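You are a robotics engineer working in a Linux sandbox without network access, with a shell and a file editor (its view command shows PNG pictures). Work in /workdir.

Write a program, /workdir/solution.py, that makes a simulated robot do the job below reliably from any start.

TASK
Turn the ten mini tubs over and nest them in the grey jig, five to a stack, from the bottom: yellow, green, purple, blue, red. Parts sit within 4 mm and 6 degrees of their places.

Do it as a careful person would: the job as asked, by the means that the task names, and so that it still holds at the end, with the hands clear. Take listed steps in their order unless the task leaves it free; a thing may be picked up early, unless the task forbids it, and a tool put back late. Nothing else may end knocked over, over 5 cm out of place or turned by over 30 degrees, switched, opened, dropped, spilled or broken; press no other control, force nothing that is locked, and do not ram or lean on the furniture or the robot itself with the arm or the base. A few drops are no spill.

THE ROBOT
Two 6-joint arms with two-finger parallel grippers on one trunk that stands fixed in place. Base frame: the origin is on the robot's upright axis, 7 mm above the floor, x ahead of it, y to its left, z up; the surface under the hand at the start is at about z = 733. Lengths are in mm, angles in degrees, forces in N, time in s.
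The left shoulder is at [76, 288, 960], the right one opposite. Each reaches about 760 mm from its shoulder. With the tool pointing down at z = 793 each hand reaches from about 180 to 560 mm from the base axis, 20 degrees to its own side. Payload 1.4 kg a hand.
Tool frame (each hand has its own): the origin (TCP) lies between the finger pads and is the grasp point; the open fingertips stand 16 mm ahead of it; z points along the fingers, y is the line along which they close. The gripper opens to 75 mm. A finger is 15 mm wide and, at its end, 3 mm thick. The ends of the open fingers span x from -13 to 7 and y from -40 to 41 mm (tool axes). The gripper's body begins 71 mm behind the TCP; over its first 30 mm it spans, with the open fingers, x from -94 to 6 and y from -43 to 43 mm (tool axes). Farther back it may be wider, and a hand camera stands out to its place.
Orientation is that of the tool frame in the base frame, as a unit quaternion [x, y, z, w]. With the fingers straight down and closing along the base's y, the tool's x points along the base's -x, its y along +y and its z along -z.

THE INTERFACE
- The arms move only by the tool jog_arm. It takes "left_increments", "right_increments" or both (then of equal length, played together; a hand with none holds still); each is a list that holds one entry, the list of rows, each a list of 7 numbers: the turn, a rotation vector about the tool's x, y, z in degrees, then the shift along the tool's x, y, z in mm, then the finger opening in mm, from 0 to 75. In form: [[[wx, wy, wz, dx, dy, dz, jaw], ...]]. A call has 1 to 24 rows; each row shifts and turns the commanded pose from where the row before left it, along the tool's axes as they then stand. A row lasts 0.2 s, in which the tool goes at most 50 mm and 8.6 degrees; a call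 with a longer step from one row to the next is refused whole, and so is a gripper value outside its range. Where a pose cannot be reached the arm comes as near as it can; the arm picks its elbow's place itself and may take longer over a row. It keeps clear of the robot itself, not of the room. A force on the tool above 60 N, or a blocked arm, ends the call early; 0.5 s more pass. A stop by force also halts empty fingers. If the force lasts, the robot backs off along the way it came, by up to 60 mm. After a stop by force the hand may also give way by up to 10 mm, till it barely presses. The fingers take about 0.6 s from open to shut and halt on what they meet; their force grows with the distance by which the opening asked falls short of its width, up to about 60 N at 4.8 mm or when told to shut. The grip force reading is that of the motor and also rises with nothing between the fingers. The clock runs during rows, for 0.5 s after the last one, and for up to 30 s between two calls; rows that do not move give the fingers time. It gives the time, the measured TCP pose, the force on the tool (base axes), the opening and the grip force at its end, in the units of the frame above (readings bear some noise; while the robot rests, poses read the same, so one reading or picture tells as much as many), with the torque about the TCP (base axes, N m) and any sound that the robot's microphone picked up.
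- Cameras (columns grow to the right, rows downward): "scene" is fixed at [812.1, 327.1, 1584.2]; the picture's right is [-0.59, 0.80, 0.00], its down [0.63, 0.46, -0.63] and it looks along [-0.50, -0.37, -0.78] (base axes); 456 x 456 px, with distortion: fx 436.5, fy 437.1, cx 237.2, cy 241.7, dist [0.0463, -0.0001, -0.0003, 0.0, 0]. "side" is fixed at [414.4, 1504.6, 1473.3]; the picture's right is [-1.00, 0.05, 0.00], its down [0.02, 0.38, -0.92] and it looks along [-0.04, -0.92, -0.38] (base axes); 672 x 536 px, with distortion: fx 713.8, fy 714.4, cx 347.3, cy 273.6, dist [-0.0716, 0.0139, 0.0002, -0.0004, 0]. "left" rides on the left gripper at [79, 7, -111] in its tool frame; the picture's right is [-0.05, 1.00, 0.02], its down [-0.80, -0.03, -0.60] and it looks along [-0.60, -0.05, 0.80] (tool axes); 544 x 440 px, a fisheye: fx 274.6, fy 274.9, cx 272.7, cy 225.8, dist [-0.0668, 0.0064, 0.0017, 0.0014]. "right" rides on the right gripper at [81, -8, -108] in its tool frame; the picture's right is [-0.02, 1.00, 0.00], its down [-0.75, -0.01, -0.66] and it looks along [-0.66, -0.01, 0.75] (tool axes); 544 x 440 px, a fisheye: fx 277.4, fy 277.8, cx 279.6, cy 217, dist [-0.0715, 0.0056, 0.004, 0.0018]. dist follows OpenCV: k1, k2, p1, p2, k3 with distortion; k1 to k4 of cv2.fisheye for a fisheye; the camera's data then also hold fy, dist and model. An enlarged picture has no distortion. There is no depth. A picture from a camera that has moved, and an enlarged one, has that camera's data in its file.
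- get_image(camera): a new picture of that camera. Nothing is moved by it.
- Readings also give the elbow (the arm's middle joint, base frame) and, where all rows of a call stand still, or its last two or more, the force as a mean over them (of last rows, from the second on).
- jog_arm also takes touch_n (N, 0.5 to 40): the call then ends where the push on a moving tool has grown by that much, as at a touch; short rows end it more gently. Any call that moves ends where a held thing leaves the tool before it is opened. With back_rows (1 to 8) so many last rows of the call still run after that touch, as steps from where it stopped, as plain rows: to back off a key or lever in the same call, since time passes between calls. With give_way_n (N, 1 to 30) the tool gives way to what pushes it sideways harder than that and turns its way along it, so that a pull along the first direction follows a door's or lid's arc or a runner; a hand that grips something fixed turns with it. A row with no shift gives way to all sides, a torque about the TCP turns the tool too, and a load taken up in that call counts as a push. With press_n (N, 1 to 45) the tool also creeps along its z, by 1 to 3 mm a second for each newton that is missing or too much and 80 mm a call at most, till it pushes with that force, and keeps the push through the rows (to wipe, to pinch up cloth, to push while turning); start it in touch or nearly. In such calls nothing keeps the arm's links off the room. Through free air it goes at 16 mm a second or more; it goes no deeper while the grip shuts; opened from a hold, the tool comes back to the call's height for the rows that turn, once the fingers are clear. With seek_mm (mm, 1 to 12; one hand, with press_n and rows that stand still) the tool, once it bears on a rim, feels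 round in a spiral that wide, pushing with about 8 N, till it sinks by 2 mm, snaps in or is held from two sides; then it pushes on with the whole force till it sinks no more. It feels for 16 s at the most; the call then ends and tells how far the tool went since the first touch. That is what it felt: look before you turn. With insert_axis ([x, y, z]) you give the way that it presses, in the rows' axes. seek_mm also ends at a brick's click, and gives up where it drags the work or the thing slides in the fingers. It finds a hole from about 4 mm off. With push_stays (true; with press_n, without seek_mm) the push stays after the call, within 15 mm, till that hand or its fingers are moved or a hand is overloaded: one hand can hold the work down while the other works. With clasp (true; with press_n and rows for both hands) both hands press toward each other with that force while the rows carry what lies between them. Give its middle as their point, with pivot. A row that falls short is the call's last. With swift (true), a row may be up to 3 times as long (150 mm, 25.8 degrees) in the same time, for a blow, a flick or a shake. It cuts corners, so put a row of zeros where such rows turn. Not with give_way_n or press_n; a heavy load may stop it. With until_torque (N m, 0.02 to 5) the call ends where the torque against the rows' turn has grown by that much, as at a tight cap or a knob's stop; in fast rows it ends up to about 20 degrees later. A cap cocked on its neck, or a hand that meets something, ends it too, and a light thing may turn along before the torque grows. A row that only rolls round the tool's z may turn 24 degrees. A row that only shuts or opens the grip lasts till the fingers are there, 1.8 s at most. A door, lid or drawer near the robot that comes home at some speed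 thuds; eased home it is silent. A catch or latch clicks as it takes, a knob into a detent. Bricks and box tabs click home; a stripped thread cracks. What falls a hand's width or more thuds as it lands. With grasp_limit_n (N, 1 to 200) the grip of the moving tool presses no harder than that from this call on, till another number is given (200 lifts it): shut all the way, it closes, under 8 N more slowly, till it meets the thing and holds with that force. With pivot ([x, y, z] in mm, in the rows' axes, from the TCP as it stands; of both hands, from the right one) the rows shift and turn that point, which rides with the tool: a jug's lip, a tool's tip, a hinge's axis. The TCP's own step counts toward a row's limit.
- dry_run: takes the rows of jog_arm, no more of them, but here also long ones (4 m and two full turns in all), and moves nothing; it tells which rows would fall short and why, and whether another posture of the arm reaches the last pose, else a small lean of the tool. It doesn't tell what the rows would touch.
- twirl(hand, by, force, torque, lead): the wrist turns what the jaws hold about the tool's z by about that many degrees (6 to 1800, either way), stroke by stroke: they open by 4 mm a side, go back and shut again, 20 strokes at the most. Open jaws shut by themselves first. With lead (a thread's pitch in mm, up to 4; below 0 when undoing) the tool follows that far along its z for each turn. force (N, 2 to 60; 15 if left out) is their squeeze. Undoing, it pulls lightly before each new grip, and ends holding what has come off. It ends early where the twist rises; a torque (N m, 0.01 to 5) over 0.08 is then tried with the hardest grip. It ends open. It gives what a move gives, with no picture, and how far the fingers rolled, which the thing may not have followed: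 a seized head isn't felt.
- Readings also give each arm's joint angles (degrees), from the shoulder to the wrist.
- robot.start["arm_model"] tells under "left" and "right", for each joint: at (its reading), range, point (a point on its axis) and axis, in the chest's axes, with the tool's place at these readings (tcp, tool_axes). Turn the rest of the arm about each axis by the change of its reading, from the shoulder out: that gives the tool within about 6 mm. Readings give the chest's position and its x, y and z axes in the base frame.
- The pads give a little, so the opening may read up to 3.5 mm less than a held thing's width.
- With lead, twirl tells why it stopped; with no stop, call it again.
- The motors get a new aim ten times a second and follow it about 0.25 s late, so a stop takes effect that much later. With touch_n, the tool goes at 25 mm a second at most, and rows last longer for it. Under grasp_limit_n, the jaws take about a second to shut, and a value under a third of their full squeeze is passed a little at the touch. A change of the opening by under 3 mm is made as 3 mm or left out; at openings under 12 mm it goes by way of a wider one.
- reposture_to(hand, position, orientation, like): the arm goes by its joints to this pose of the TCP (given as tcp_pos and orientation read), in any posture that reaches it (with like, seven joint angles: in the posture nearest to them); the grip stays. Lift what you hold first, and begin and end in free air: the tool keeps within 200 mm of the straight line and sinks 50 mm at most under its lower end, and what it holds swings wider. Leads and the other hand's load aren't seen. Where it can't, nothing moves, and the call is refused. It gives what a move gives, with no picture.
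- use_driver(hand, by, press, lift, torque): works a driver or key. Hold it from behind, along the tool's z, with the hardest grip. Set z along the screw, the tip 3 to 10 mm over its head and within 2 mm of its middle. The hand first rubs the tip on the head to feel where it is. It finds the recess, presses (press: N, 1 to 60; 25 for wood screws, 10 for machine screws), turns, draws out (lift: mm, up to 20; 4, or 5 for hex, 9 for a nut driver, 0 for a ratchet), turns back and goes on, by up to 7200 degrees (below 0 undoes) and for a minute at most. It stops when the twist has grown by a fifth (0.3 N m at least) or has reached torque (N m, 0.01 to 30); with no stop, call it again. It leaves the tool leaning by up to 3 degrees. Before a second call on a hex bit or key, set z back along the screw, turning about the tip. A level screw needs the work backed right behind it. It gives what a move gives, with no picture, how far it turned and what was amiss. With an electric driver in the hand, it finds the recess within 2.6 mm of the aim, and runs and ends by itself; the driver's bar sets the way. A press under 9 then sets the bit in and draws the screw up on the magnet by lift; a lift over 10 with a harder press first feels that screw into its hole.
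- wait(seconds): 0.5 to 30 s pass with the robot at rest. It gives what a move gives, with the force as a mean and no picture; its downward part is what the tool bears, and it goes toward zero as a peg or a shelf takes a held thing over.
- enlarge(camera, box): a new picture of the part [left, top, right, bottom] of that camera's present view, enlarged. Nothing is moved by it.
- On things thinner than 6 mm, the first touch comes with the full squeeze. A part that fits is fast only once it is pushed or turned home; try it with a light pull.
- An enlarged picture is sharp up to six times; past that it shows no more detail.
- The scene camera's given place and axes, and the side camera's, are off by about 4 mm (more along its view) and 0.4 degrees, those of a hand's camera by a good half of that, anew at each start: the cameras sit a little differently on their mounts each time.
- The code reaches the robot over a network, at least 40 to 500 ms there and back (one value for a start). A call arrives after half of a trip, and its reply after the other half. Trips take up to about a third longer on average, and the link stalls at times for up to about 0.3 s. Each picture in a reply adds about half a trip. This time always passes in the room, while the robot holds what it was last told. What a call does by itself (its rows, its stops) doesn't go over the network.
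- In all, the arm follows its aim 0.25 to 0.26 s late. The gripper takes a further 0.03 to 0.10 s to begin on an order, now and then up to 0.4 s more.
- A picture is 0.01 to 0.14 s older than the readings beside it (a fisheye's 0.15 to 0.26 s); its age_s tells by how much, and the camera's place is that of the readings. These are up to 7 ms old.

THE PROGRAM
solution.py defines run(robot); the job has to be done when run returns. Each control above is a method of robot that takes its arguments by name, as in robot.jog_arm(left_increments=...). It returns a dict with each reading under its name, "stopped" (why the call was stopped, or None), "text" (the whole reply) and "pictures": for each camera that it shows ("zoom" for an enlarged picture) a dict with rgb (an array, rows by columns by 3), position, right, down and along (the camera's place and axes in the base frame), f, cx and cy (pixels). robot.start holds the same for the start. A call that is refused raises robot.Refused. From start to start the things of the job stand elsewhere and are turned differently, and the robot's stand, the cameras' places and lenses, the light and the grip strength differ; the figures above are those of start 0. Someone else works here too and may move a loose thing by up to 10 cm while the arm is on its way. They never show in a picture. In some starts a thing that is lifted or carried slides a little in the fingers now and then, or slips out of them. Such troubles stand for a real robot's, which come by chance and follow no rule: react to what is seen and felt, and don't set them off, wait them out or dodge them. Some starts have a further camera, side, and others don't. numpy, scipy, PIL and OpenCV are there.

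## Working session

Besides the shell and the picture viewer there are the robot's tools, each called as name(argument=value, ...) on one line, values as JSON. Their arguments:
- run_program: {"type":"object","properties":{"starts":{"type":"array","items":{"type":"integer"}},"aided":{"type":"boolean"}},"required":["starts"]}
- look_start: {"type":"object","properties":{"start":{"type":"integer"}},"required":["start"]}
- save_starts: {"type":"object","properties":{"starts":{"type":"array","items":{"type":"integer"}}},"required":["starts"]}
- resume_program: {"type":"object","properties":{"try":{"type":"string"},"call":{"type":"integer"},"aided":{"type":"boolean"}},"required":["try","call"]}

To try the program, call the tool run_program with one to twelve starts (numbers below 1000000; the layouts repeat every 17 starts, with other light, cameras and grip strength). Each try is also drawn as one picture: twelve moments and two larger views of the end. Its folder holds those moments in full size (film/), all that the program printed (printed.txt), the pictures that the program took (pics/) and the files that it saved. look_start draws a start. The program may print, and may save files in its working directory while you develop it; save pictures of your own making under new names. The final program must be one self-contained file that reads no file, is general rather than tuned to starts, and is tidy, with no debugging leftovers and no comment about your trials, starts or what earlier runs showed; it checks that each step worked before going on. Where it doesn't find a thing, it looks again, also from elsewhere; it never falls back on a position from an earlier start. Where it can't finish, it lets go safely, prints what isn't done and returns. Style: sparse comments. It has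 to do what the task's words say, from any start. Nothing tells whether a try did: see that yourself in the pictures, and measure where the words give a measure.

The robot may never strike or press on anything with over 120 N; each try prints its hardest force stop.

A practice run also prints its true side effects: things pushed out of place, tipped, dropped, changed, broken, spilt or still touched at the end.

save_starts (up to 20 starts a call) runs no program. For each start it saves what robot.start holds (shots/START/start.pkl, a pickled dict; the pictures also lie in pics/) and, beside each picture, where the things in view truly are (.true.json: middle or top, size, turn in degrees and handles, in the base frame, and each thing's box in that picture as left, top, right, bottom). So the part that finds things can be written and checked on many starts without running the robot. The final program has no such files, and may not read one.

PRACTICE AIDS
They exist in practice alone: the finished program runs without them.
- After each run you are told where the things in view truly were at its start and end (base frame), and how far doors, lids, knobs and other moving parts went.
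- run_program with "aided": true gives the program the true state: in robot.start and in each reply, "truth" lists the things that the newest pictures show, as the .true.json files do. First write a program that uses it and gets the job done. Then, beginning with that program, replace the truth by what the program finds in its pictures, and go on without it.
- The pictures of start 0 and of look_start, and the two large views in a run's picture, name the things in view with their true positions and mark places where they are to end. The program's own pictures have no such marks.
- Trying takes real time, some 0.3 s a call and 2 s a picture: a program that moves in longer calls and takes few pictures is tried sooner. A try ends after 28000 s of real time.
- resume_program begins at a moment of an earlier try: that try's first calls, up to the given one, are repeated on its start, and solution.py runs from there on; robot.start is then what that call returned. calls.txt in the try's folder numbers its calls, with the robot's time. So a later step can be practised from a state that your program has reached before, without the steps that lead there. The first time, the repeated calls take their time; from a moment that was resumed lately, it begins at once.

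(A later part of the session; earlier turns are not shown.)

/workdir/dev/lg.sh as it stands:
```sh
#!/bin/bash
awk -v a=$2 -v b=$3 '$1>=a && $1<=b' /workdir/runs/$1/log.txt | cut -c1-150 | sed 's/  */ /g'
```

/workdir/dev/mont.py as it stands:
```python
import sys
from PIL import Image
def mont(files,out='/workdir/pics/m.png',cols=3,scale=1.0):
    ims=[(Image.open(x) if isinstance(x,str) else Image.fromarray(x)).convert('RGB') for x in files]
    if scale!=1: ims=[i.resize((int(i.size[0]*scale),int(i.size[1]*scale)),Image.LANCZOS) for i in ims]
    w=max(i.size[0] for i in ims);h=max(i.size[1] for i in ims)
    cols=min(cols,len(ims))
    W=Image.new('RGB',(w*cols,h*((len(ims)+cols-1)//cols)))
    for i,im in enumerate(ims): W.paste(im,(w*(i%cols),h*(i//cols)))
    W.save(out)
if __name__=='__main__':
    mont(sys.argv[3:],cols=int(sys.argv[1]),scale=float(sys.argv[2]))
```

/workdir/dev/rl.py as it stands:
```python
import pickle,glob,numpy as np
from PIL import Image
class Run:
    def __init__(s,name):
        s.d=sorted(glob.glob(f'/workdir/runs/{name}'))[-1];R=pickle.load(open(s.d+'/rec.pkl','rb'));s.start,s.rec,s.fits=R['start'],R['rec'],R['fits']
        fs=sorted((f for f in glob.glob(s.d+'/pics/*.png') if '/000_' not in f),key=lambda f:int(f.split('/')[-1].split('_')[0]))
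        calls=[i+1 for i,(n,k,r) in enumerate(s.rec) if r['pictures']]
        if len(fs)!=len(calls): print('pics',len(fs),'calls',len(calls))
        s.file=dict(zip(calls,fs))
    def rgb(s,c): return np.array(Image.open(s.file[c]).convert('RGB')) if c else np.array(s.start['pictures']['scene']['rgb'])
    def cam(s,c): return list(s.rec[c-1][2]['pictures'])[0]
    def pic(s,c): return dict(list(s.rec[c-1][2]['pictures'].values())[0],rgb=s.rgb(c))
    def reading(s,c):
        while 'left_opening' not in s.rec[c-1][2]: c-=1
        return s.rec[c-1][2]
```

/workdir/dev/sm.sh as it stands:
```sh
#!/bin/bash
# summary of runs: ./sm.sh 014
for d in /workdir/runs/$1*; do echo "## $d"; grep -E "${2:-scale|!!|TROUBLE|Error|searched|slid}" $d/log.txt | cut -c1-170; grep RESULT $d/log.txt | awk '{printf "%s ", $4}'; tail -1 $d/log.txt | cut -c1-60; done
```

```bash
cd /workdir/dev && ./sm.sh 024; for r in 024_start108 024_start119 024_start115; do echo "## $r"; grep -E "lift |fit hand_over" /workdir/runs/$r/log.txt | sed 's/  */ /g' | cut -c1-120; done
```

```text
## /workdir/runs/024_start101
  5 t5 scale 1.085 jig 0.41 [414.8 5.4 740.1][0.0 0.0 -8.3]
 59 t150 slid [-2.9 -0.9 -1.9][-1.0 0.2 -0.6]
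148 t339 slid [-4.0 -0.3 -1.1][-0.3 0.8 -0.4]
289 t668 slid [-5.4 0.4 -0.6][-0.5 0.9 -0.7]
0 0 1 1 2 2 3 3 4 4 298 t687 top 4 [-0.3 0.2 0.0][-0.1 0.1 -0.4]
## /workdir/runs/024_start108
  5 t6 scale 1.074 jig 0.51 [420.9 49.4 740.5][0.0 -0.0 11.1]
 40 t102 TROUBLE a yellow tub is not where it was expected
270 t618 slid [-3.8 0.4 0.1][0.6 0.9 0.0]
0 0 1 1 2 2 3 3 4 4 304 t696 top 4 [0.4 0.3 0.1][0.8 -0.3 0.1]
## /workdir/runs/024_start112
  5 t5 scale 1.032 jig 0.442 [381.3 -11.1 740.0][0.0 0.0 -7.1]
 29 t83 slid [-4.2 0.1 -3.0][-0.1 -0.3 1.0]
 60 t143 slid [-4.1 -0.1 -0.7][-0.7 1.0 -1.1]
 81 t178 TROUBLE a green tub could not be gripped where it lay
144 t318 slid [-3.4 1.3 -2.4][1.0 -0.1 1.1]
167 t363 !! jog_arm ["right hand out of reach, approached as far as the arm can: row 1 (row 1: the arm can't take that pose from this posture; short by 0.0 mm and 3.0 deg
183 t394 TROUBLE a purple tub is not where it was expected
213 t474 slid [-6.0 -0.1 -1.3][0.3 0.3 0.9]
269 t593 slid [-2.8 2.1 -1.4][1.0 0.4 -0.8]
0 0 1 1 2 2 3 3 4 4 340 t745 top 4 [-0.3 0.1 0.0][0.3 0.1 0.3]
## /workdir/runs/024_start113
  5 t5 scale 1.027 jig 0.446 [491.1 -75.7 738.7][0.1 -0.0 -10.4]
 27 t84 slid [-3.7 1.0 -1.0][2.0 0.7 0.7]
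122 t276 slid [-4.4 0.3 -4.0][-0.2 -2.3 1.0]
180 t400 slid [-3.6 -0.8 -0.6][0.2 0.9 1.2]
199 t439 !! jog_arm ['heard: thud', 'stopped in row 4 (right hand): the held thing left the tool; the commanded pose is now the measured one']
201 t441 TROUBLE stopped in row 4 (right hand): the held thing left the tool; the commanded pose is now the measured one
0 0 1 1 2 2 3 3 4 4 326 t756 top 4 [-0.3 0.0 0.1][-0.1 -0.0 -0.2]
## /workdir/runs/024_start115
  5 t5 scale 1.046 jig 0.453 [417.5 102.9 739.0][-0.1 -0.0 8.8]
122 t282 slid [-3.0 2.9 -1.9][1.0 -0.1 -1.3]
242 t559 slid [-2.6 2.4 -0.8][0.8 0.1 -1.2]
272 t642 slid [-11.4 -0.5 -0.3][3.9 5.6 3.0]
0 0 1 1 2 2 3 3 4 4 306 t720 top 4 [-1.0 0.6 -0.4][0.2 0.0 -0.4]
## /workdir/runs/024_start118
  5 t5 scale 1.11 jig 0.47 [423.7 26.7 740.8][0.1 0.0 -8.0]
 91 t205 slid [-0.5 -0.4 -5.0][2.6 -2.0 0.7]
123 t267 slid [-4.0 1.8 -2.8][1.5 -0.5 -0.3]
0 0 1 1 2 2 3 3 4 4 311 t688 top 4 [-0.7 0.9 -0.9][0.2 -0.0 -0.6]
## /workdir/runs/024_start119
  5 t5 scale 1 jig 0.339 [392.1 -82.1 740.3][-0.0 0.0 -7.4]
 82 t193 TROUBLE a green tub could not be gripped where it lay
0 0 1 1 2 2 3 3 4 4 331 t775 top 4 [0.1 0.3 -0.1][0.3 -0.1 -0.2]
## /workdir/runs/024_start125
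  5 t6 scale 1.072 jig 0.538 [424.5 49.7 740.8][0.0 0.0 10.9]
269 t683 slid [0.8 0.1 -0.7][1.3 -3.3 0.4]
277 t712 searched 0.368 0.411 [253.5 -220.0 784.9][70.5 -53.5 -70.0]
279 t723 searched 0.146 0.143 [237.7 -228.5 793.4][67.9 -42.5 -73.9]
279 t723 TROUBLE a red tub is not where it was seen
289 t777 searched 0.428 0.429 [354.3 -372.3 757.9][57.4 -165.6 -1.1]
0 0 1 1 2 2 3 3 4 4 314 t846 top 4 [-0.1 0.4 -0.3][0.6 -0.2 -0.2]
## 024_start108
 13 t48 lift [0.0 0.0 15.0] 0 0
 17 t60 fit hand_over tub 0.481 0.608 0.964 [-7.1 12.7 -1.0][-1.9 -1.8 -6.6]
 56 t156 lift [0.0 -12.0 15.0] 3.507 2.798
 60 t168 fit hand_over tub 0.533 0.643 0.949 [12.2 11.3 -0.1][-1.9 -2.4 -5.3]
 87 t219 lift [0.0 0.0 15.0] 0 0
 92 t232 fit hand_over tub 0.543 0.64 0.948 [13.2 10.8 -3.5][-0.3 -0.8 -5.2]
116 t278 lift [40.0 12.0 15.0] 373 8.42
120 t291 fit hand_over tub 0.535 0.657 1 [-9.1 13.1 -3.6][-3.5 -1.9 -6.3]
145 t338 lift [0.0 0.0 15.0] 0 0
149 t350 fit hand_over tub 0.56 0.629 0.954 [12.9 10.4 1.2][-2.0 -4.7 -5.4]
172 t395 lift [25.0 12.0 15.0] 151.1 5.645
176 t407 fit hand_over tub 0.499 0.603 1 [-7.0 12.3 3.5][-3.2 0.1 -6.1]
199 t458 lift [0.0 0.0 15.0] 0 0
203 t470 fit hand_over tub 0.554 0.639 0.996 [11.1 10.6 -6.0][-0.8 -2.3 -5.2]
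226 t516 lift [0.0 0.0 15.0] 0 0
230 t528 fit hand_over tub 0.522 0.613 0.967 [-10.1 15.7 -7.9][-1.9 -1.2 -6.4]
254 t582 lift [12.0 -12.0 15.0] 31.89 6.49
258 t595 fit hand_over tub 0.48 0.597 1 [-6.7 11.8 1.9][-2.9 -2.5 -6.1]
283 t649 lift [0.0 0.0 15.0] 0 0
288 t662 fit hand_over tub 0.571 0.667 0.989 [10.5 10.8 -4.6][-0.9 -2.3 -5.4]
## 024_start119
 15 t51 lift [0.0 0.0 15.0] 0 0
 19 t64 fit hand_over tub 0.494 0.667 0.966 [-1.0 7.3 5.5][-1.7 -4.2 0.4]
 47 t116 lift [0.0 0.0 15.0] 0 0
 51 t129 fit hand_over tub 0.513 0.659 0.995 [9.1 8.3 -1.3][1.2 -4.1 2.3]
103 t260 lift [-12.0 -12.0 15.0] 19.26 9.638
108 t274 fit hand_over tub 0.506 0.612 1 [10.0 8.7 -0.3][0.5 -5.1 2.5]
134 t325 lift [0.0 0.0 15.0] 0 0
138 t338 fit hand_over tub 0.547 0.658 0.97 [-5.0 7.5 0.7][-0.1 -5.3 0.3]
165 t396 lift [0.0 -12.0 15.0] 8.385 2.4
169 t409 fit hand_over tub 0.526 0.599 1 [7.9 7.7 -1.9][1.2 -4.8 2.1]
194 t461 lift [0.0 0.0 15.0] 0 0
198 t474 fit hand_over tub 0.54 0.671 1 [-1.0 9.5 4.4][-0.8 -2.9 1.9]
221 t522 lift [40.0 0.0 15.0] 432.7 9.125
225 t535 fit hand_over tub 0.531 0.639 0.874 [12.8 5.3 -3.5][2.2 -2.6 1.3]
252 t589 lift [0.0 0.0 15.0] 0 0
256 t601 fit hand_over tub 0.56 0.646 0.978 [-5.6 8.7 -2.0][-1.7 -3.6 0.7]
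282 t660 lift [0.0 0.0 15.0] 0 0
287 t674 fit hand_over tub 0.169 0.68 0.961 [2.0 6.7 1.9][-1.7 -3.9 0.3]
310 t724 lift [40.0 -40.0 15.0] 439.5 17.23
315 t739 fit hand_over tub 0.548 0.711 0.909 [9.1 7.1 -4.8][2.1 -5.6 2.1]
## 024_start115
 13 t48 lift [0.0 0.0 15.0] 0 0
 17 t61 fit hand_over tub 0.494 0.649 0.978 [30.1 -25.4 -0.3][-0.2 -6.4 7.5]
 43 t111 lift [0.0 0.0 15.0] 0 0
 47 t124 fit hand_over tub 0.469 0.635 0.915 [-23.6 -27.3 5.1][3.0 -6.0 9.6]
 77 t182 lift [0.0 0.0 15.0] 0.881 0.881
 82 t196 fit hand_over tub 0.481 0.626 0.923 [-22.3 -28.5 0.6][2.4 -5.7 9.4]
107 t246 lift [-12.0 12.0 15.0] 35.34 3.442
112 t260 fit hand_over tub 0.502 0.627 1 [29.3 -25.2 -2.8][1.0 -5.5 7.7]
135 t310 lift [0.0 0.0 15.0] 0 0
139 t322 fit hand_over tub 0.537 0.651 0.924 [-22.0 -29.7 1.9][3.6 -5.7 8.8]
164 t376 lift [40.0 0.0 15.0] 286.3 11.88
168 t389 fit hand_over tub 0.499 0.635 0.902 [32.5 -23.3 -6.0][2.6 -7.5 7.8]
193 t444 lift [0.0 0.0 15.0] 0 0
197 t456 fit hand_over tub 0.486 0.617 0.95 [-21.5 -24.6 3.8][3.9 -5.2 8.0]
226 t521 lift [0.0 0.0 15.0] 0 0
231 t535 fit hand_over tub 0.537 0.644 0.944 [30.8 -30.0 -2.7][0.1 -6.3 7.7]
258 t606 lift [12.0 -40.0 15.0] 46.42 21.25
262 t619 fit hand_over tub 0.475 0.621 0.894 [37.8 -23.2 5.9][3.0 -5.1 7.6]
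286 t672 lift [0.0 0.0 15.0] 0 0
290 t684 fit hand_over tub 0.546 0.672 0.956 [-25.1 -26.2 1.2][3.1 -6.2 9.5]
```

```bash
cd /workdir/dev && ./lg.sh 024_start119 0 20; echo; ./lg.sh 024_start119 283 290; echo; ./lg.sh 024_start125 0 6 | grep -v fit;  ./lg.sh 024_start125 274 292 | grep -v "fit sight"; echo;  ./lg.sh 024_start108 36 50 | grep -v "fit sight"; echo;  ./lg.sh 024_start112 160 192 | grep -v "fit sight"; cat ov.py; cat dp.py
```

```text
 5 t5 fit best jig 0.339 0.435 1 [-1.9 -0.3 -0.2][-0.0 0.0 -1.4]
 5 t5 fit best jig 0.18 0.262 1 [3.1 -2.3 -0.2][-0.0 0.0 -3.7]
 5 t5 fit best jig 0.157 0.232 1 [7.8 6.9 0.4][-0.0 0.0 -3.2]
 5 t5 fit best jig 0.148 0.225 1 [0.5 3.2 0.1][-0.0 -0.0 4.8]
 5 t5 fit best jig 0.32 0.404 1 [1.8 -0.6 0.0][0.0 0.0 -1.3]
 5 t5 fit best jig 0.243 0.359 1 [-6.3 -6.0 -0.3][0.0 0.0 3.4]
 5 t5 fit best jig 0.15 0.232 1 [-1.6 9.5 0.1][-0.0 -0.0 -1.2]
 5 t5 fit best jig 0.185 0.276 1 [7.0 -0.3 0.4][-0.0 0.0 3.0]
 5 t5 scale 1 jig 0.339 [392.1 -82.1 740.3][-0.0 0.0 -7.4]
 5 t5 fit best jig 0.513 0.654 1 [1.3 0.0 2.5][-3.8 0.9 0.2]
 5 t5 fit best jig 0.332 0.429 1 [5.7 31.9 -11.4][-2.3 -1.9 1.0]
 5 t5 fit best jig 0.483 0.653 1 [31.1 -14.8 3.0][-3.8 0.6 12.2]
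 5 t5 fit best jig 0.183 0.254 1 [3.8 -16.3 16.1][-4.4 6.7 14.5]
 5 t5 fit align jig 0.514 0.653 1 [0.0 -0.0 -0.0][-0.0 0.0 -0.0]
 5 t5 fit align jig 0.514 0.653 1 [0.0 -0.0 -0.0][-0.0 -0.0 -0.0]
 5 t5 skew left [-1.9 -5.0 -28.1][-0.8 1.3 4.0]
 5 t5 fit best jig 0.548 0.69 1 [7.2 5.4 -11.1][0.6 1.5 -0.4]
 5 t5 fit best jig 0.111 0.17 1 [-3.7 2.8 5.5][1.5 -3.5 14.9]
 5 t5 fit best jig 0.22 0.296 1 [3.0 -2.9 -17.0][-1.0 0.3 5.0]
 5 t5 fit best jig 0.105 0.169 1 [10.3 3.1 -5.9][-0.5 4.1 -13.3]
 5 t5 fit align jig 0.552 0.691 1 [0.1 0.1 -0.1][0.0 -0.0 0.0]
 5 t5 fit align jig 0.552 0.691 1 [0.0 0.0 -0.0][-0.0 -0.0 -0.0]
 5 t5 skew right [8.1 -11.5 -21.9][-1.3 -1.4 0.1]
 5 t5 yellow 0.83 [456.7 128.0 762.4][-12.7 179.4 0.4] TAKEN
 5 t5 yellow 0.781 [418.1 -399.0 762.1][-177.1 31.6 -0.5] TAKEN
 5 t5 green 0.816 [316.5 322.1 761.1][-3.7 179.8 0.7] TAKEN
 5 t5 green 0.702 [196.9 -148.2 765.2][125.5 -126.2 -4.7] TAKEN
 5 t5 purple 1.07 [443.2 -269.5 764.8][176.1 -36.5 0.6] TAKEN
 5 t5 purple 1.044 [266.2 143.0 763.9][4.4 179.9 1.2] TAKEN
 5 t5 blue 0.885 [498.8 253.3 758.8][4.4 179.6 0.0] TAKEN
 5 t5 blue 0.628 [213.5 -299.3 761.9][176.2 -30.5 0.0] TAKEN
 5 t5 red 0.973 [243.0 -2.9 762.7][-112.8 139.9 0.2] TAKEN
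 5 t5 red 0.77 [204.7 -416.8 760.8][177.1 -31.8 -1.0] TAKEN
 5 t5 ===== yellow
 5 t5 plan left -20.32 [-2.2 0.0 -21.8][0.0 -10.0 0.0] None tub [456.7 128.0 762.4][-12.7 179.4 0.4]
 8 t42 fit spot tub 0.687 0.825 1 [-15.6 -7.9 7.4][2.7 2.0 -1.9]
 10 t45 fit take tub 0.722 0.86 1 [-3.3 4.5 -2.2][0.8 0.1 -0.3]
 10 t45 outside [6.3 -4.2 2.5][-0.9 0.5 0.6]
 12 t47 fit take tub 0.721 0.838 1 [0.2 -0.1 -2.0][0.5 0.0 0.4]
 12 t47 outside [1.3 1.2 3.9][-1.0 0.2 -0.1]
 14 t51 gripped 63.6 66.42
 15 t51 fit take tub 0.604 0.735 0.94 [-0.1 -0.9 0.8][0.3 0.9 0.6]
 15 t51 taken [-1.7 -0.8 -1.2][0.2 0.7 0.4]
 15 t51 lift [0.0 0.0 15.0] 0 0
 16 t54 meeting [-0.0 -0.1 -0.0 0.2 0.0 -0.0] 20
 19 t64 fit hand_over tub 0.494 0.667 0.966 [-1.0 7.3 5.5][-1.7 -4.2 0.4]

283 t662 meeting [0.0 0.0 0.0 0.0 0.0 0.0] 20
287 t674 fit hand_over tub 0.169 0.68 0.961 [2.0 6.7 1.9][-1.7 -3.9 0.3]
289 t677 fit take tub 0.559 0.674 0.899 [-1.5 -0.2 1.1][0.3 0.3 0.0]
289 t677 outside [2.3 2.2 -0.0][-0.6 0.4 0.1]

 5 t6 scale 1.072 jig 0.538 [424.5 49.7 740.8][0.0 0.0 10.9]
 5 t6 skew left [2.7 8.8 0.5][2.2 -0.6 -0.1]
 5 t6 skew right [9.4 1.9 -2.7][-2.3 0.0 -1.6]
 5 t6 yellow 0.919 [572.9 -264.4 766.4][0.5 179.8 -1.5] TAKEN
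 5 t6 yellow 0.908 [440.8 277.3 766.3][44.3 -172.4 -1.3] TAKEN
 5 t6 green 0.985 [285.4 -63.1 764.1][141.1 -109.6 1.7] TAKEN
 5 t6 green 0.544 [225.5 378.4 759.4][20.1 -178.0 -2.2] TAKEN
 5 t6 purple 1.02 [512.7 -138.2 771.8][-24.2 177.0 -0.1] TAKEN
 5 t6 purple 0.885 [241.0 254.5 767.9][-27.3 177.3 2.5] TAKEN
 5 t6 blue 1.014 [332.2 -211.4 760.1][13.2 -179.3 1.3] TAKEN
 5 t6 blue 0.819 [455.5 412.9 763.4][-36.5 175.8 1.3] TAKEN
 5 t6 red 0.818 [247.3 104.5 764.4][-155.6 89.9 -0.3] TAKEN
 5 t6 red 0.758 [359.1 -366.7 764.1][-60.5 169.3 -0.8] TAKEN
 5 t6 ===== yellow
 5 t6 plan left -20.68 [-2.2 0.0 -23.8][0.0 -10.0 0.0] None tub [440.8 277.3 766.3][44.3 -172.4 -1.3]
275 t702 fit place jig 0.444 0.623 0.698 [-1.1 0.3 -0.2][-0.2 0.2 -0.5]
275 t702 fit place jig 0.445 0.624 0.698 [-0.0 0.0 -0.0][-0.0 0.0 -0.0]
275 t702 fit place jig 0.445 0.624 0.699 [-1.1 0.3 -0.2][-0.2 0.2 -0.5]
275 t702 fit place jig 0.444 0.622 0.698 [-0.0 -0.0 0.0][-0.0 0.0 -0.0]
275 t702 fit check_stack tub 0.469 0.602 0.852 [-0.7 0.1 0.7][0.6 0.7 0.2]
275 t702 RESULT 4 [-0.7 0.1 0.7][0.6 0.7 0.2]
275 t702 fit check_stack tub 0.572 0.73 0.8 [-1.2 -0.8 -1.2][-0.1 -0.3 0.2]
275 t702 top 3 [-1.2 -0.8 -1.2][-0.1 -0.3 0.2]
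275 t702 ===== red
275 t702 plan right -29.44 [-2.2 0.0 -23.8][0.0 -10.0 0.0] None tub [359.1 -366.7 764.1][-60.5 169.3 -0.8]
277 t712 fit spot tub 0.368 0.565 1 [8.3 -1.5 6.0][-1.7 5.6 1.8]
277 t712 fit spot jig 0.409 0.572 0.395 [-0.6 -6.4 3.2][-0.1 2.4 -2.2]
277 t712 fit spot jig 0.41 0.572 0.395 [-0.1 -0.4 0.1][-0.0 0.0 -0.0]
277 t712 fit spot jig 0.411 0.574 0.395 [-0.8 -6.9 3.3][-0.1 2.4 -2.2]
277 t712 fit spot jig 0.41 0.571 0.395 [-0.0 -0.4 0.1][-0.1 -0.0 -0.0]
277 t712 searched 0.368 0.411 [253.5 -220.0 784.9][70.5 -53.5 -70.0]
277 t712 plan right 7.87 [-34.1 27.2 53.2][70.0 -87.6 81.4] [78.9 13.5 28.0] tub [253.5 -220.0 784.9][70.5 -53.5 -70.0]
279 t723 fit spot tub 0.134 0.201 0.757 [5.6 6.2 17.8][-8.6 2.7 -3.9]
279 t723 fit spot jig 0.356 0.516 0.601 [-1.3 -10.5 -20.8][1.1 2.0 -1.0]
279 t723 fit spot jig 0.362 0.518 0.602 [0.0 0.1 -0.1][0.0 0.0 0.0]
279 t723 fit spot jig 0.361 0.517 0.602 [-1.3 -10.5 -20.8][1.1 2.0 -1.0]
279 t723 fit spot jig 0.362 0.517 0.601 [0.0 0.0 -0.0][-0.0 0.0 -0.0]
279 t723 searched 0.146 0.143 [237.7 -228.5 793.4][67.9 -42.5 -73.9]
279 t723 TROUBLE a red tub is not where it was seen
281 t733 ===== red
286 t740 fit align jig 0.447 0.632 0.993 [-2.1 -3.6 -1.8][0.5 0.2 -0.4]
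286 t740 fit align jig 0.447 0.632 0.993 [-0.0 -0.0 -0.0][-0.0 0.0 0.0]
286 t740 fit align jig 0.447 0.631 0.993 [-2.2 -3.6 -1.8][0.5 0.2 -0.4]
286 t740 fit align jig 0.447 0.631 0.993 [-0.0 0.0 -0.0][0.0 0.0 -0.0]
286 t740 skew left [8.4 6.9 -1.3][1.8 -0.6 -0.7]
286 t740 fit align jig 0.404 0.597 1 [2.8 0.4 -2.9][-0.3 0.4 -0.6]
286 t740 fit align jig 0.404 0.597 1 [0.0 0.0 -0.0][-0.0 0.0 -0.0]
286 t740 fit align jig 0.405 0.597 1 [2.8 0.4 -2.9][-0.3 0.4 -0.6]
286 t740 fit align jig 0.405 0.596 1 [-0.0 -0.0 0.0][-0.0 -0.0 0.0]
286 t740 skew right [5.3 -0.3 -4.9][-2.7 0.6 -1.8]
286 t740 perch [384.0 -342.0 763.0] 0.594
286 t740 perch [348.0 -342.0 835.0] 0.381
286 t740 perch [348.0 -270.0 763.0] 0.37
286 t740 red 0.748 [361.3 -373.3 767.8][168.8 59.6 -1.3] TAKEN
286 t740 plan right -30.21 [-0.5 0.0 -23.0][31.3 -0.0 177.3] None tub [361.3 -373.3 767.8][168.8 59.6 -1.3]
289 t777 fit spot tub 0.428 0.65 0.95 [-4.6 -5.3 9.9][2.9 -3.1 0.6]
289 t777 fit spot jig 0.384 0.533 0.48 [5.2 7.8 1.7][2.2 1.0 -1.8]
289 t777 fit spot jig 0.385 0.532 0.48 [0.1 0.3 -0.1][0.0 -0.0 0.0]
289 t777 fit spot jig 0.385 0.533 0.48 [5.4 8.4 1.5][2.3 1.0 -1.7]
289 t777 fit spot jig 0.386 0.533 0.48 [0.0 0.1 -0.1][0.0 0.0 0.0]
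289 t777 searched 0.428 0.429 [354.3 -372.3 757.9][57.4 -165.6 -1.1]
291 t787 fit take tub 0.422 0.675 1 [1.1 2.0 1.4][0.8 1.3 -0.0]
291 t787 fit take tub 0.433 0.694 1 [0.8 2.0 1.4][0.9 2.6 -0.1]
291 t787 outside [0.5 2.6 -1.2][1.0 1.4 -0.4]

 36 t94 fit place jig 0.505 0.644 0.742 [-3.5 2.1 1.8][0.3 0.1 0.2]
 36 t94 fit place jig 0.51 0.645 0.742 [-0.0 -0.0 0.0][-0.0 0.0 -0.0]
 36 t94 fit check_stack tub 0.612 0.706 0.937 [-0.6 -0.8 0.8][0.4 0.9 0.2]
 36 t94 RESULT 0 [-0.6 -0.8 0.8][0.4 0.9 0.2]
 36 t94 ===== yellow
 36 t94 plan right -26.83 [0.5 0.0 -23.1][0.0 -20.0 0.0] None tub [566.8 -263.8 767.4][0.6 178.7 -0.3]
 38 t100 fit spot tub 0.734 0.908 1 [-2.3 0.6 9.1][-1.8 3.3 1.0]
 40 t102 fit take tub 0.273 0.34 1 [7.5 8.7 1.0][-3.8 5.4 -2.1]
 40 t102 fit take tub 0.412 0.49 0.758 [24.7 8.0 0.1][-3.6 5.8 -1.6]
 40 t102 TROUBLE a yellow tub is not where it was expected
 43 t107 ===== yellow
 48 t113 fit align jig 0.521 0.67 1 [-2.7 -1.7 0.5][-0.1 0.4 0.1]
 48 t113 fit align jig 0.522 0.67 1 [-0.0 0.0 0.0][0.0 0.0 -0.0]
 48 t113 skew left [4.8 5.3 -6.4][1.6 0.3 0.2]
 48 t113 fit align jig 0.488 0.639 1 [0.1 1.4 1.8][-0.6 0.0 -0.0]
 48 t113 fit align jig 0.488 0.639 1 [-0.0 -0.0 0.0][-0.0 -0.0 -0.0]
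 48 t113 skew right [1.4 -9.3 -5.3][-3.0 1.0 -1.3]
 48 t113 perch [510.0 -252.0 781.0] 0.623
 48 t113 perch [438.0 -18.0 817.0] 0.373
 48 t113 perch [582.0 -270.0 745.0] 0.169
 48 t113 yellow 0.832 [515.6 -254.1 765.5][0.8 -177.8 -0.7] TAKEN
 48 t113 yellow 0.48 [425.3 -4.2 806.7][149.5 20.7 15.0] rejected
 48 t113 yellow 0.473 [436.7 -16.9 806.5][-13.9 66.4 -154.7] rejected
 48 t113 yellow 0.453 [436.0 -25.9 807.9][20.1 -166.5 -34.8] rejected
 48 t113 yellow 0.452 [449.1 -31.8 802.1][-2.0 -7.4 8.3] rejected
 48 t113 plan right -27.66 [-2.2 0.0 -23.8][0.0 -10.0 0.0] None tub [515.6 -254.1 765.5][0.8 -177.8 -0.7]

161 t353 fit hand_over tub 0.524 0.648 0.862 [29.0 29.5 6.4][1.3 -3.5 -0.2]
163 t355 fit take tub 0.525 0.596 0.91 [0.2 -2.2 -2.7][0.1 0.4 0.7]
163 t355 outside [-1.4 -3.4 -4.1][0.6 0.1 1.6]
165 t362 gripped 6.8 68.26
166 t362 fit take tub 0.534 0.633 0.66 [-1.5 1.3 -1.2][0.3 0.0 0.2]
166 t362 taken [-1.9 3.2 -0.9][0.2 -0.1 -0.3]
167 t363 !! jog_arm ["right hand out of reach, approached as far as the arm can: row 1 (row 1: the arm can't take that pose from this posture; short b
171 t371 pocket left 1 0.364 [37.0 38.2 23.5][162.4 -4.0 -39.1]
173 t376 fit see_load tub 0.652 0.769 0.663 [-1.1 0.4 0.3][-0.4 0.5 -0.6]
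173 t376 fit offset jig 0.518 0.704 0.814 [-0.3 -3.9 -1.9][-0.3 0.1 -0.8]
173 t376 fit offset jig 0.518 0.704 0.814 [-0.0 -0.0 -0.0][-0.0 0.0 0.0]
173 t376 fit check_stack tub 0.618 0.816 0.529 [0.7 -0.3 1.4][-0.7 -0.2 0.9]
173 t376 top 1 [0.7 -0.3 1.5][-0.7 -0.2 1.0]
173 t376 over seat [2.4 -1.5 91.0][-0.5 -0.2 -0.1]
175 t379 fit see_load tub 0.653 0.75 0.659 [-0.5 -0.6 -0.2][-0.5 0.1 0.1]
175 t379 fit offset jig 0.509 0.7 0.827 [-1.8 2.9 -0.2][-0.3 0.3 -0.1]
175 t379 fit offset jig 0.511 0.699 0.827 [-0.0 -0.0 0.0][-0.0 0.0 -0.0]
175 t379 over seat [-0.4 3.2 51.8][-0.6 0.6 0.3]
179 t387 fit place jig 0.5 0.692 0.735 [0.9 -2.2 1.4][0.2 -0.3 0.2]
179 t387 fit place jig 0.502 0.692 0.735 [-0.0 0.0 0.0][-0.0 0.0 0.0]
179 t387 fit check_stack tub 0.611 0.71 0.824 [0.7 0.8 2.1][-0.3 0.3 -0.4]
179 t387 RESULT 2 [0.7 0.8 2.1][-0.3 0.3 -0.4]
179 t387 fit check_stack tub 0.599 0.715 0.87 [-0.5 0.1 -0.2][-0.1 0.3 0.3]
179 t387 top 1 [-0.5 0.1 -0.2][-0.1 0.3 0.3]
179 t387 ===== purple
179 t387 plan left -21.53 [2.2 -0.0 -22.7][15.7 -0.0 179.3] None tub [288.7 227.4 766.1][178.3 -11.6 -1.0]
181 t392 fit spot tub 0.724 0.845 1 [12.4 21.9 -7.6][-2.6 1.4 -7.2]
183 t394 fit take tub 0.0743 0.146 0.934 [-2.5 -8.0 -0.6][0.8 -1.3 2.4]
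183 t394 fit take tub 0.0867 0.202 0.948 [-3.3 -5.2 -1.0][0.8 -1.5 4.3]
183 t394 TROUBLE a purple tub is not where it was expected
186 t399 ===== purple
191 t405 fit align jig 0.419 0.595 0.938 [7.2 8.8 -19.3][1.6 -1.3 -0.5]
191 t405 fit align jig 0.435 0.596 0.939 [0.1 -0.2 -0.2][0.0 -0.0 -0.0]
191 t405 fit align jig 0.432 0.597 0.939 [7.3 8.6 -19.5][1.6 -1.3 -0.5]
191 t405 fit align jig 0.436 0.596 0.939 [0.0 -0.1 -0.1][-0.0 -0.0 -0.0]
191 t405 skew left [15.1 -0.3 -11.8][3.0 -3.0 5.9]
191 t405 fit align jig 0.364 0.539 0.954 [0.7 9.4 21.1][5.1 0.2 0.0]
191 t405 fit align jig 0.415 0.599 0.957 [0.8 6.4 -4.5][-3.5 -0.3 -0.6]
191 t405 fit align jig 0.442 0.611 0.958 [2.2 21.4 13.7][2.0 0.1 -0.4]
191 t405 fit align jig 0.448 0.614 0.957 [-0.0 0.2 -0.1][0.1 0.0 0.0]
191 t405 skew right [-1.9 -23.4 -9.0][-4.3 -2.0 -0.5]
191 t405 perch [294.0 342.0 781.0] 0.392
191 t405 perch [402.0 72.0 835.0] 0.187
191 t405 perch [222.0 342.0 745.0] 0.176
191 t405 purple 0.808 [276.1 322.7 766.5][177.6 -17.8 -1.5] TAKEN
191 t405 plan left -27.71 [0.0 0.0 -22.9][0.0 0.0 180.0] None tub [276.1 322.7 766.5][177.6 -17.8 -1.5]
import sys,numpy as np,cv2
from mont import mont
from rl import Run
k=1;ims=[]
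for a in sys.argv[1:]:
    if 'start' in a: R=Run(a);name=a;continue
    if a.startswith('x'): k=float(a[1:]);continue
    c=int(a);im=R.rgb(c)
    if im.shape[0]==440: im=im[:330]
    im=cv2.resize((255*(im/255)**0.75).astype(np.uint8),None,fx=k,fy=k,interpolation=cv2.INTER_CUBIC)
    for kind in ('tub','jig'):
        fs=[f for f in R.fits if f['call']==c and f['kind']==kind]
        if fs:
            f=max(fs,key=lambda f:f['score'][0])
            for x,y in np.round((f['px']+.5)*k-.5).astype(int):
                if 0<=x<im.shape[1] and 0<=y<im.shape[0]: im[y:y+1+(k>1.2),x:x+1+(k>1.2)]=(255,255,255) if kind=='tub' else (0,255,255)
    cv2.putText(im,f'{name[9:]}:{c}',(5,20),0,0.6,(255,255,0),2);ims.append(im)
mont(ims,cols=min(len(ims),max(1,int(1700/ims[0].shape[1]))))
# pictures of the first lookout after given calls: dp.py run call [run call ...]
import sys,numpy as np,cv2
from mont import mont
from rl import Run
ims=[]
for a in sys.argv[1:]:
    if 'start' in a: R=Run(a);name=a;continue
    cs=[c for c in R.file if c>int(a)];c0=next(c for c in cs if R.cam(c)=='scene' and c+1 in R.file and c+2 in R.file)
    for c in (c0,c0+1,c0+2):
        im=R.rgb(c);fs=[f for f in R.fits if f['call'] in ((c,) if c>c0 else (0,3)) and f['kind']=='jig']
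        x,y=max(fs,key=lambda f:f['score'][0])['px'].mean(0).astype(int) if fs else (270,150)
        r=70 if c==c0 else 100
        im=np.pad(im,((r,r),(r,r),(0,0)))[y:y+2*r,x:x+2*r]
        im=cv2.resize((255*(im/255)**0.75).astype(np.uint8),(280,280),interpolation=cv2.INTER_CUBIC)
        cv2.putText(im,f'{name[9:]}:{c}',(5,20),0,0.6,(255,255,255),2);ims.append(im)
mont(ims,cols=6)
```

```bash
cd /workdir/dev && rm -f ../pics/m.png && python3 ov.py 024_start119 3 4 287 024_start125 3 277 289
```

```text
(no output)
```

View /workdir/pics/m.png

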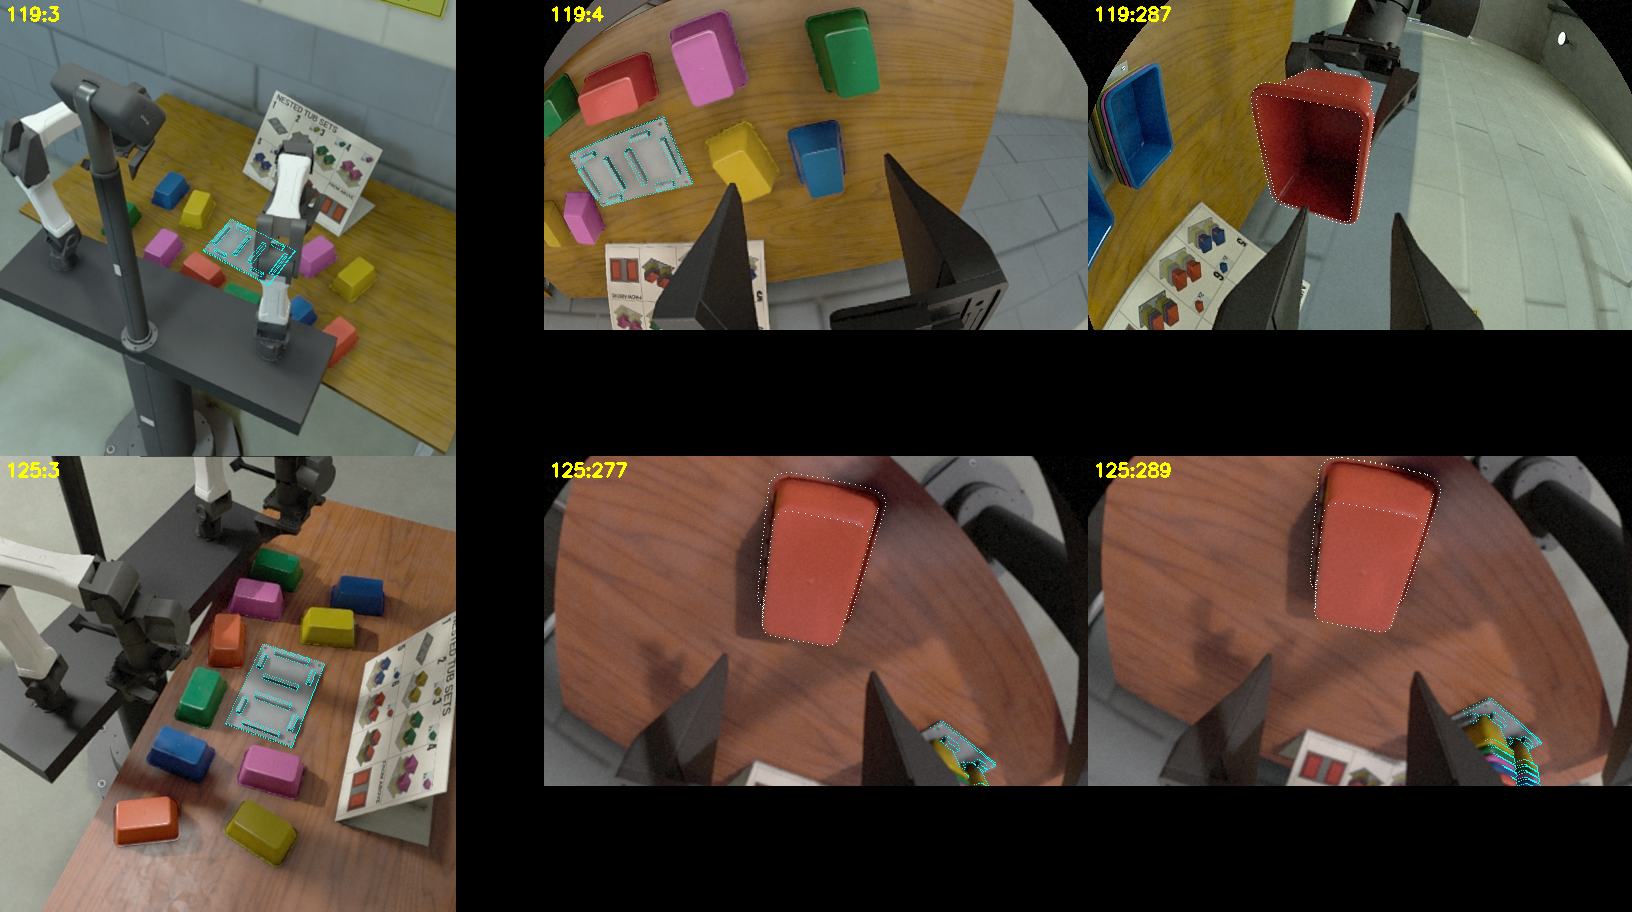

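```bash
cd /workdir/runs && for d in 018* 019* 02*; do grep -E "fit spot tub|searched|=====" $d/log.txt | awk -v d=$d '/=====/{c=$4} /fit spot tub/{l=$6" "$7" "$8" "$9$10$11$12$13} /searched/{print d,$1,c,l,"|",$4,$5,$6,$7,$8,$9,$10}'; done | cut -c1-170; echo; for d in 020* 023* 024*; do grep -E "fit (spot|take|hand_over|see_load|check_stack) tub|=====" $d/log.txt | awk -v d=$d '/=====/{c=$4;next} {k=$1" "$4; if($6>m[k])m[k]=$6; col[k]=c; if($7>e[k])e[k]=$7} END{for(k in m) if(m[k]<0.42||e[k]<0.53) print d,k,col[k],m[k],e[k]}'; done
```

```text
019_start10 44 yellow  | 0.716 [417.4 -352.6 758.5][4.3 -176.2 -1.1] 
019_start10 213 blue  | 0.606 [250.5 -221.9 760.6][171.8 -47.2 4.9] 
019_start10 340 red  | 0.732 [252.7 -384.9 761.1][-4.7 -176.4 -2.6] 
019_start10 362 red  | 0.405 [346.7 -66.4 790.2][-55.1 65.8 78.1] 
019_start10 364 red  | 0.525 [397.7 -113.9 779.2][84.3 -3.5 -4.7] 
019_start10 366 red  | 0.297 [496.0 -92.4 776.2][62.5 35.6 55.0] 
019_start10 376 red  | 0.436 [420.3 -78.6 790.5][4.4 81.0 -2.7] 
019_start10 379 red  | 0.476 [384.0 -71.2 783.5][-6.8 108.0 133.3] 
019_start10 382 red  | 0.453 [365.4 -61.6 784.9][-54.8 63.4 71.1] 
019_start10 384 red  | 0.481 [402.1 -119.1 785.5][80.1 -2.4 -5.0] 
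019_start10 400 red  | 0.274 [148.4 -694.9 773.5][62.6 -44.9 -66.1] 
019_start10 410 red  | 0.291 [485.6 -195.2 767.5][-141.9 104.3 -3.4] 
019_start13 78 green  | 0.693 [288.8 11.2 768.5][-132.5 112.1 4.5] 
019_start18 206 blue  | 0.619 [384.4 -209.3 770.1][-178.5 16.3 2.3] 
019_start22 41 yellow  | 0.405 [652.4 -263.8 783.2][6.6 174.8 -5.6] 
020_start10 38 yellow  | 0.707 [417.7 -351.9 758.2][4.5 -176.3 -1.1] 
020_start10 153 purple  | 0.749 [436.4 -211.2 758.3][175.1 -33.5 -7.0] 
020_start10 208 blue  | 0.611 [250.3 -221.2 760.7][172.0 -47.4 4.7] 
020_start10 230 blue  | 0.614 [260.9 -221.9 761.1][170.7 -50.4 4.6] 
020_start10 339 red  | 0.726 [254.0 -383.3 761.2][-4.6 -176.8 -3.2] 
020_start13 74 green  | 0.669 [289.4 10.8 767.8][-132.7 112.2 4.7] 
020_start16 65 green  | 0.639 [256.0 -32.6 771.1][-115.7 134.0 6.2] 
020_start23 244 red  | 0.429 [251.4 91.8 757.3][150.5 -89.3 6.5] 
021_start34 581 purple  | 0.42 [405.1 -45.9 767.1][4.9 104.7 138.9] 
021_start34 613 purple  | 0.677 [415.3 -67.9 777.6][-0.4 10.4 173.4] 
021_start34 637 purple  | 0.458 [417.6 -66.0 769.7][-6.7 -2.7 -6.5] 
021_start36 144 green  | 0.349 [597.5 -46.7 792.2][86.0 -3.1 -13.3] 
021_start36 170 green  | 0.521 [619.1 -27.3 768.9][66.4 -15.3 -17.2] 
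021_start36 173 green  | 0.434 [714.7 -103.2 767.9][50.4 106.3 94.6] 
021_start36 176 green  | 0.253 [586.6 -28.8 772.3][-4.8 28.2 159.5] 
021_start37 222 yellow  | 0.381 [538.3 -43.4 765.9][93.6 12.0 28.9] 
021_start37 225 yellow  | 0.547 [570.4 85.7 762.1][72.7 -5.4 -5.8] 
021_start37 228 yellow  | 0.48 [553.4 -39.4 772.3][79.2 -0.6 4.3] 
021_start37 231 yellow  | 0.459 [532.7 4.9 777.4][11.4 -9.5 86.3] 
021_start38 164 green  | 0.399 [396.2 43.0 771.4][78.0 -19.2 -2.0] 
021_start38 167 green  | 0.438 [351.8 -2.4 769.4][-9.4 -177.2 9.9] 
021_start38 170 green  | 0.334 [460.7 5.6 764.3][77.1 3.1 -7.1] 
021_start38 186 green  | 0.359 [353.6 12.2 805.1][-48.0 47.4 68.4] 
021_start38 202 green  | 0.331 [384.5 14.1 773.1][1.4 95.1 145.5] 
021_start40 68 yellow  | 0.373 [721.3 -174.0 775.5][10.1 -122.9 -119.3] 
021_start40 70 yellow  | 0.444 [738.6 -195.4 794.1][-100.3 -15.3 11.0] 
021_start42 72 yellow  | 0.491 [448.9 134.8 792.8][46.3 -63.5 -63.0] 
021_start48 206 green  | 0.357 [479.8 -51.0 767.4][72.9 -8.9 2.3] 
021_start48 227 green  | 0.441 [495.4 6.2 811.5][2.5 78.5 145.2] 
021_start48 258 green  | 0.437 [461.1 -68.9 789.3][59.7 -13.4 -18.0] 
021_start48 275 green  | 0.524 [528.7 -10.0 763.8][34.3 -173.4 -11.2] 
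021_start48 278 green  | 0.397 [645.9 -54.2 765.4][49.3 7.4 15.4] 
021_start48 281 green  | 0.531 [532.1 -51.7 747.3][26.5 -171.0 1.7] 
022_start34 159 green 0.323 0.487 1 [15.66.3-9.6][2.51.6-0.0] | 0.391 0.303 [382.3 -33.2 809.2][-50.6 51.5 65.6]
022_start34 206 green 0.403 0.646 0.997 [6.420.711.7][7.2-0.70.8] | 0.403 0.431 [449.9 -9.2 770.2][40.0 96.1 114.7]
022_start34 236 green 0.399 0.621 1 [3.413.88.4][3.80.90.2] | 0.399 0.425 [451.3 -8.3 775.4][28.4 99.1 113.0]
022_start36 283 yellow 0.0678 0.374 1 [9.6-14.7-17.0][1.33.7-1.2] | 0.152 0.152 [577.6 -42.8 752.4][-8.2 -2.2 166.4]
022_start40 253 purple 0.388 0.529 1 [-8.24.4-14.2][0.2-2.7-1.0] | 0.388 0.412 [413.5 -28.3 817.1][-45.2 -3.0 -168.4]
022_start40 309 green 0.0975 0.223 1 [3.7-17.016.9][1.23.8-5.1] | 0.108 0.457 [470.3 -47.7 775.2][57.7 -6.3 -12.1]
022_start42 424 red 0.289 0.456 1 [10.4-9.1-16.0][3.34.36.8] | 0.312 0.607 [292.9 127.0 774.9][-129.0 121.0 -5.3]
022_start42 447 red 0.345 0.465 1 [13.89.1-9.7][5.13.56.7] | 0.345 0.64 [308.2 88.7 774.4][-150.4 95.3 -5.2]
022_start45 259 blue 0.428 0.534 0.894 [-25.5-32.4-5.0][0.8-0.9-8.0] | 0.428 0.731 [530.7 298.1 768.0][-7.7 -178.6 -1.9]
022_start45 297 blue 0.333 0.49 0.976 [7.420.710.1][0.1-14.73.9] | 0.333 0.376 [504.7 14.5 859.0][-11.5 -80.4 -142.4]
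022_start45 299 blue 0.366 0.522 1 [7.721.51.5][1.6-2.71.0] | 0.366 0.383 [510.9 11.7 867.5][-5.5 -87.5 -151.3]
022_start45 329 blue 0.406 0.596 0.994 [7.521.29.9][2.6-14.13.8] | 0.406 0.36 [504.1 14.4 860.0][-13.8 -78.9 -139.9]
022_start45 331 blue 0.389 0.464 0.975 [0.23.1-0.5][-1.7-2.01.6] | 0.389 0.405 [498.4 -0.3 890.1][-11.4 -75.0 -140.8]
022_start45 361 blue 0.336 0.454 1 [9.1-2.79.2][0.7-8.86.2] | 0.336 0.353 [507.7 13.3 862.3][-18.4 -71.9 -135.9]
022_start45 387 blue 0.349 0.53 1 [12.316.412.1][1.8-10.7-2.8] | 0.349 0.331 [507.8 13.2 861.7][-18.7 -72.3 -136.0]
022_start45 413 blue 0.157 0.255 1 [-6.7-5.1-37.4][0.8-9.28.8] | 0.183 0.183 [502.8 -12.8 820.9][-16.8 -67.4 -127.5]
022_start45 439 blue 0.396 0.593 1 [7.720.79.8][2.8-14.53.9] | 0.396 0.39 [506.4 17.2 855.3][-12.0 -80.9 -142.2]
022_start45 441 blue 0.408 0.606 1 [-16.4-8.3-1.0][3.2-9.10.2] | 0.408 0.416 [493.8 11.8 865.1][-32.8 -77.3 -124.2]
022_start49 234 purple 0.434 0.587 0.967 [-3.2-5.321.6][-19.64.9-1.6] | 0.434 0.492 [558.4 -6.2 827.1][-8.0 56.3 -161.1]
024_start125 277 red 0.368 0.565 1 [8.3-1.56.0][-1.75.61.8] | 0.368 0.411 [253.5 -220.0 784.9][70.5 -53.5 -70.0]
024_start125 279 red 0.134 0.201 0.757 [5.66.217.8][-8.62.7-3.9] | 0.146 0.143 [237.7 -228.5 793.4][67.9 -42.5 -73.9]
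024_start125 289 red 0.428 0.65 0.95 [-4.6-5.39.9][2.9-3.10.6] | 0.428 0.429 [354.3 -372.3 757.9][57.4 -165.6 -1.1]

020_start13 254 take red 0.0713 0.14
020_start21 240 take blue 0.116 0.219
020_start23 246 take red 0.413 0.734
020_start24 71 take green 0.115 0.246
020_start25 19 hand_over yellow 0.405 0.55
020_start29 41 take yellow 0.029 0.166
020_start29 19 hand_over yellow 0.417 0.61
020_start29 113 hand_over yellow 0.377 0.62
020_start29 109 take yellow 0.414 0.744
020_start29 24 take yellow 0.382 0.509
020_start29 232 hand_over purple 0.413 0.545
020_start29 21 take yellow 0.387 0.605
020_start29 234 take purple 0.42 0.524
023_start101 142 hand_over purple 0.452 0.525
023_start101 201 take blue 0.138 0.279
023_start104 267 take red 0.406 0.693
023_start106 74 spot green 0.408 0.872
024_start108 40 take yellow 0.412 0.49
024_start112 183 take purple 0.0867 0.202
024_start113 302 take red 0.417 0.697
024_start118 17 hand_over yellow 0.347 0.583
024_start118 19 take yellow 0.344 0.576
024_start119 287 hand_over red 0.169 0.68
024_start125 277 spot red 0.368 0.565
024_start125 294 take red 0.395 0.631
024_start125 247 spot red 0.402 0.635
024_start125 168 hand_over purple 0.436 0.525
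024_start125 279 spot red 0.134 0.201
```

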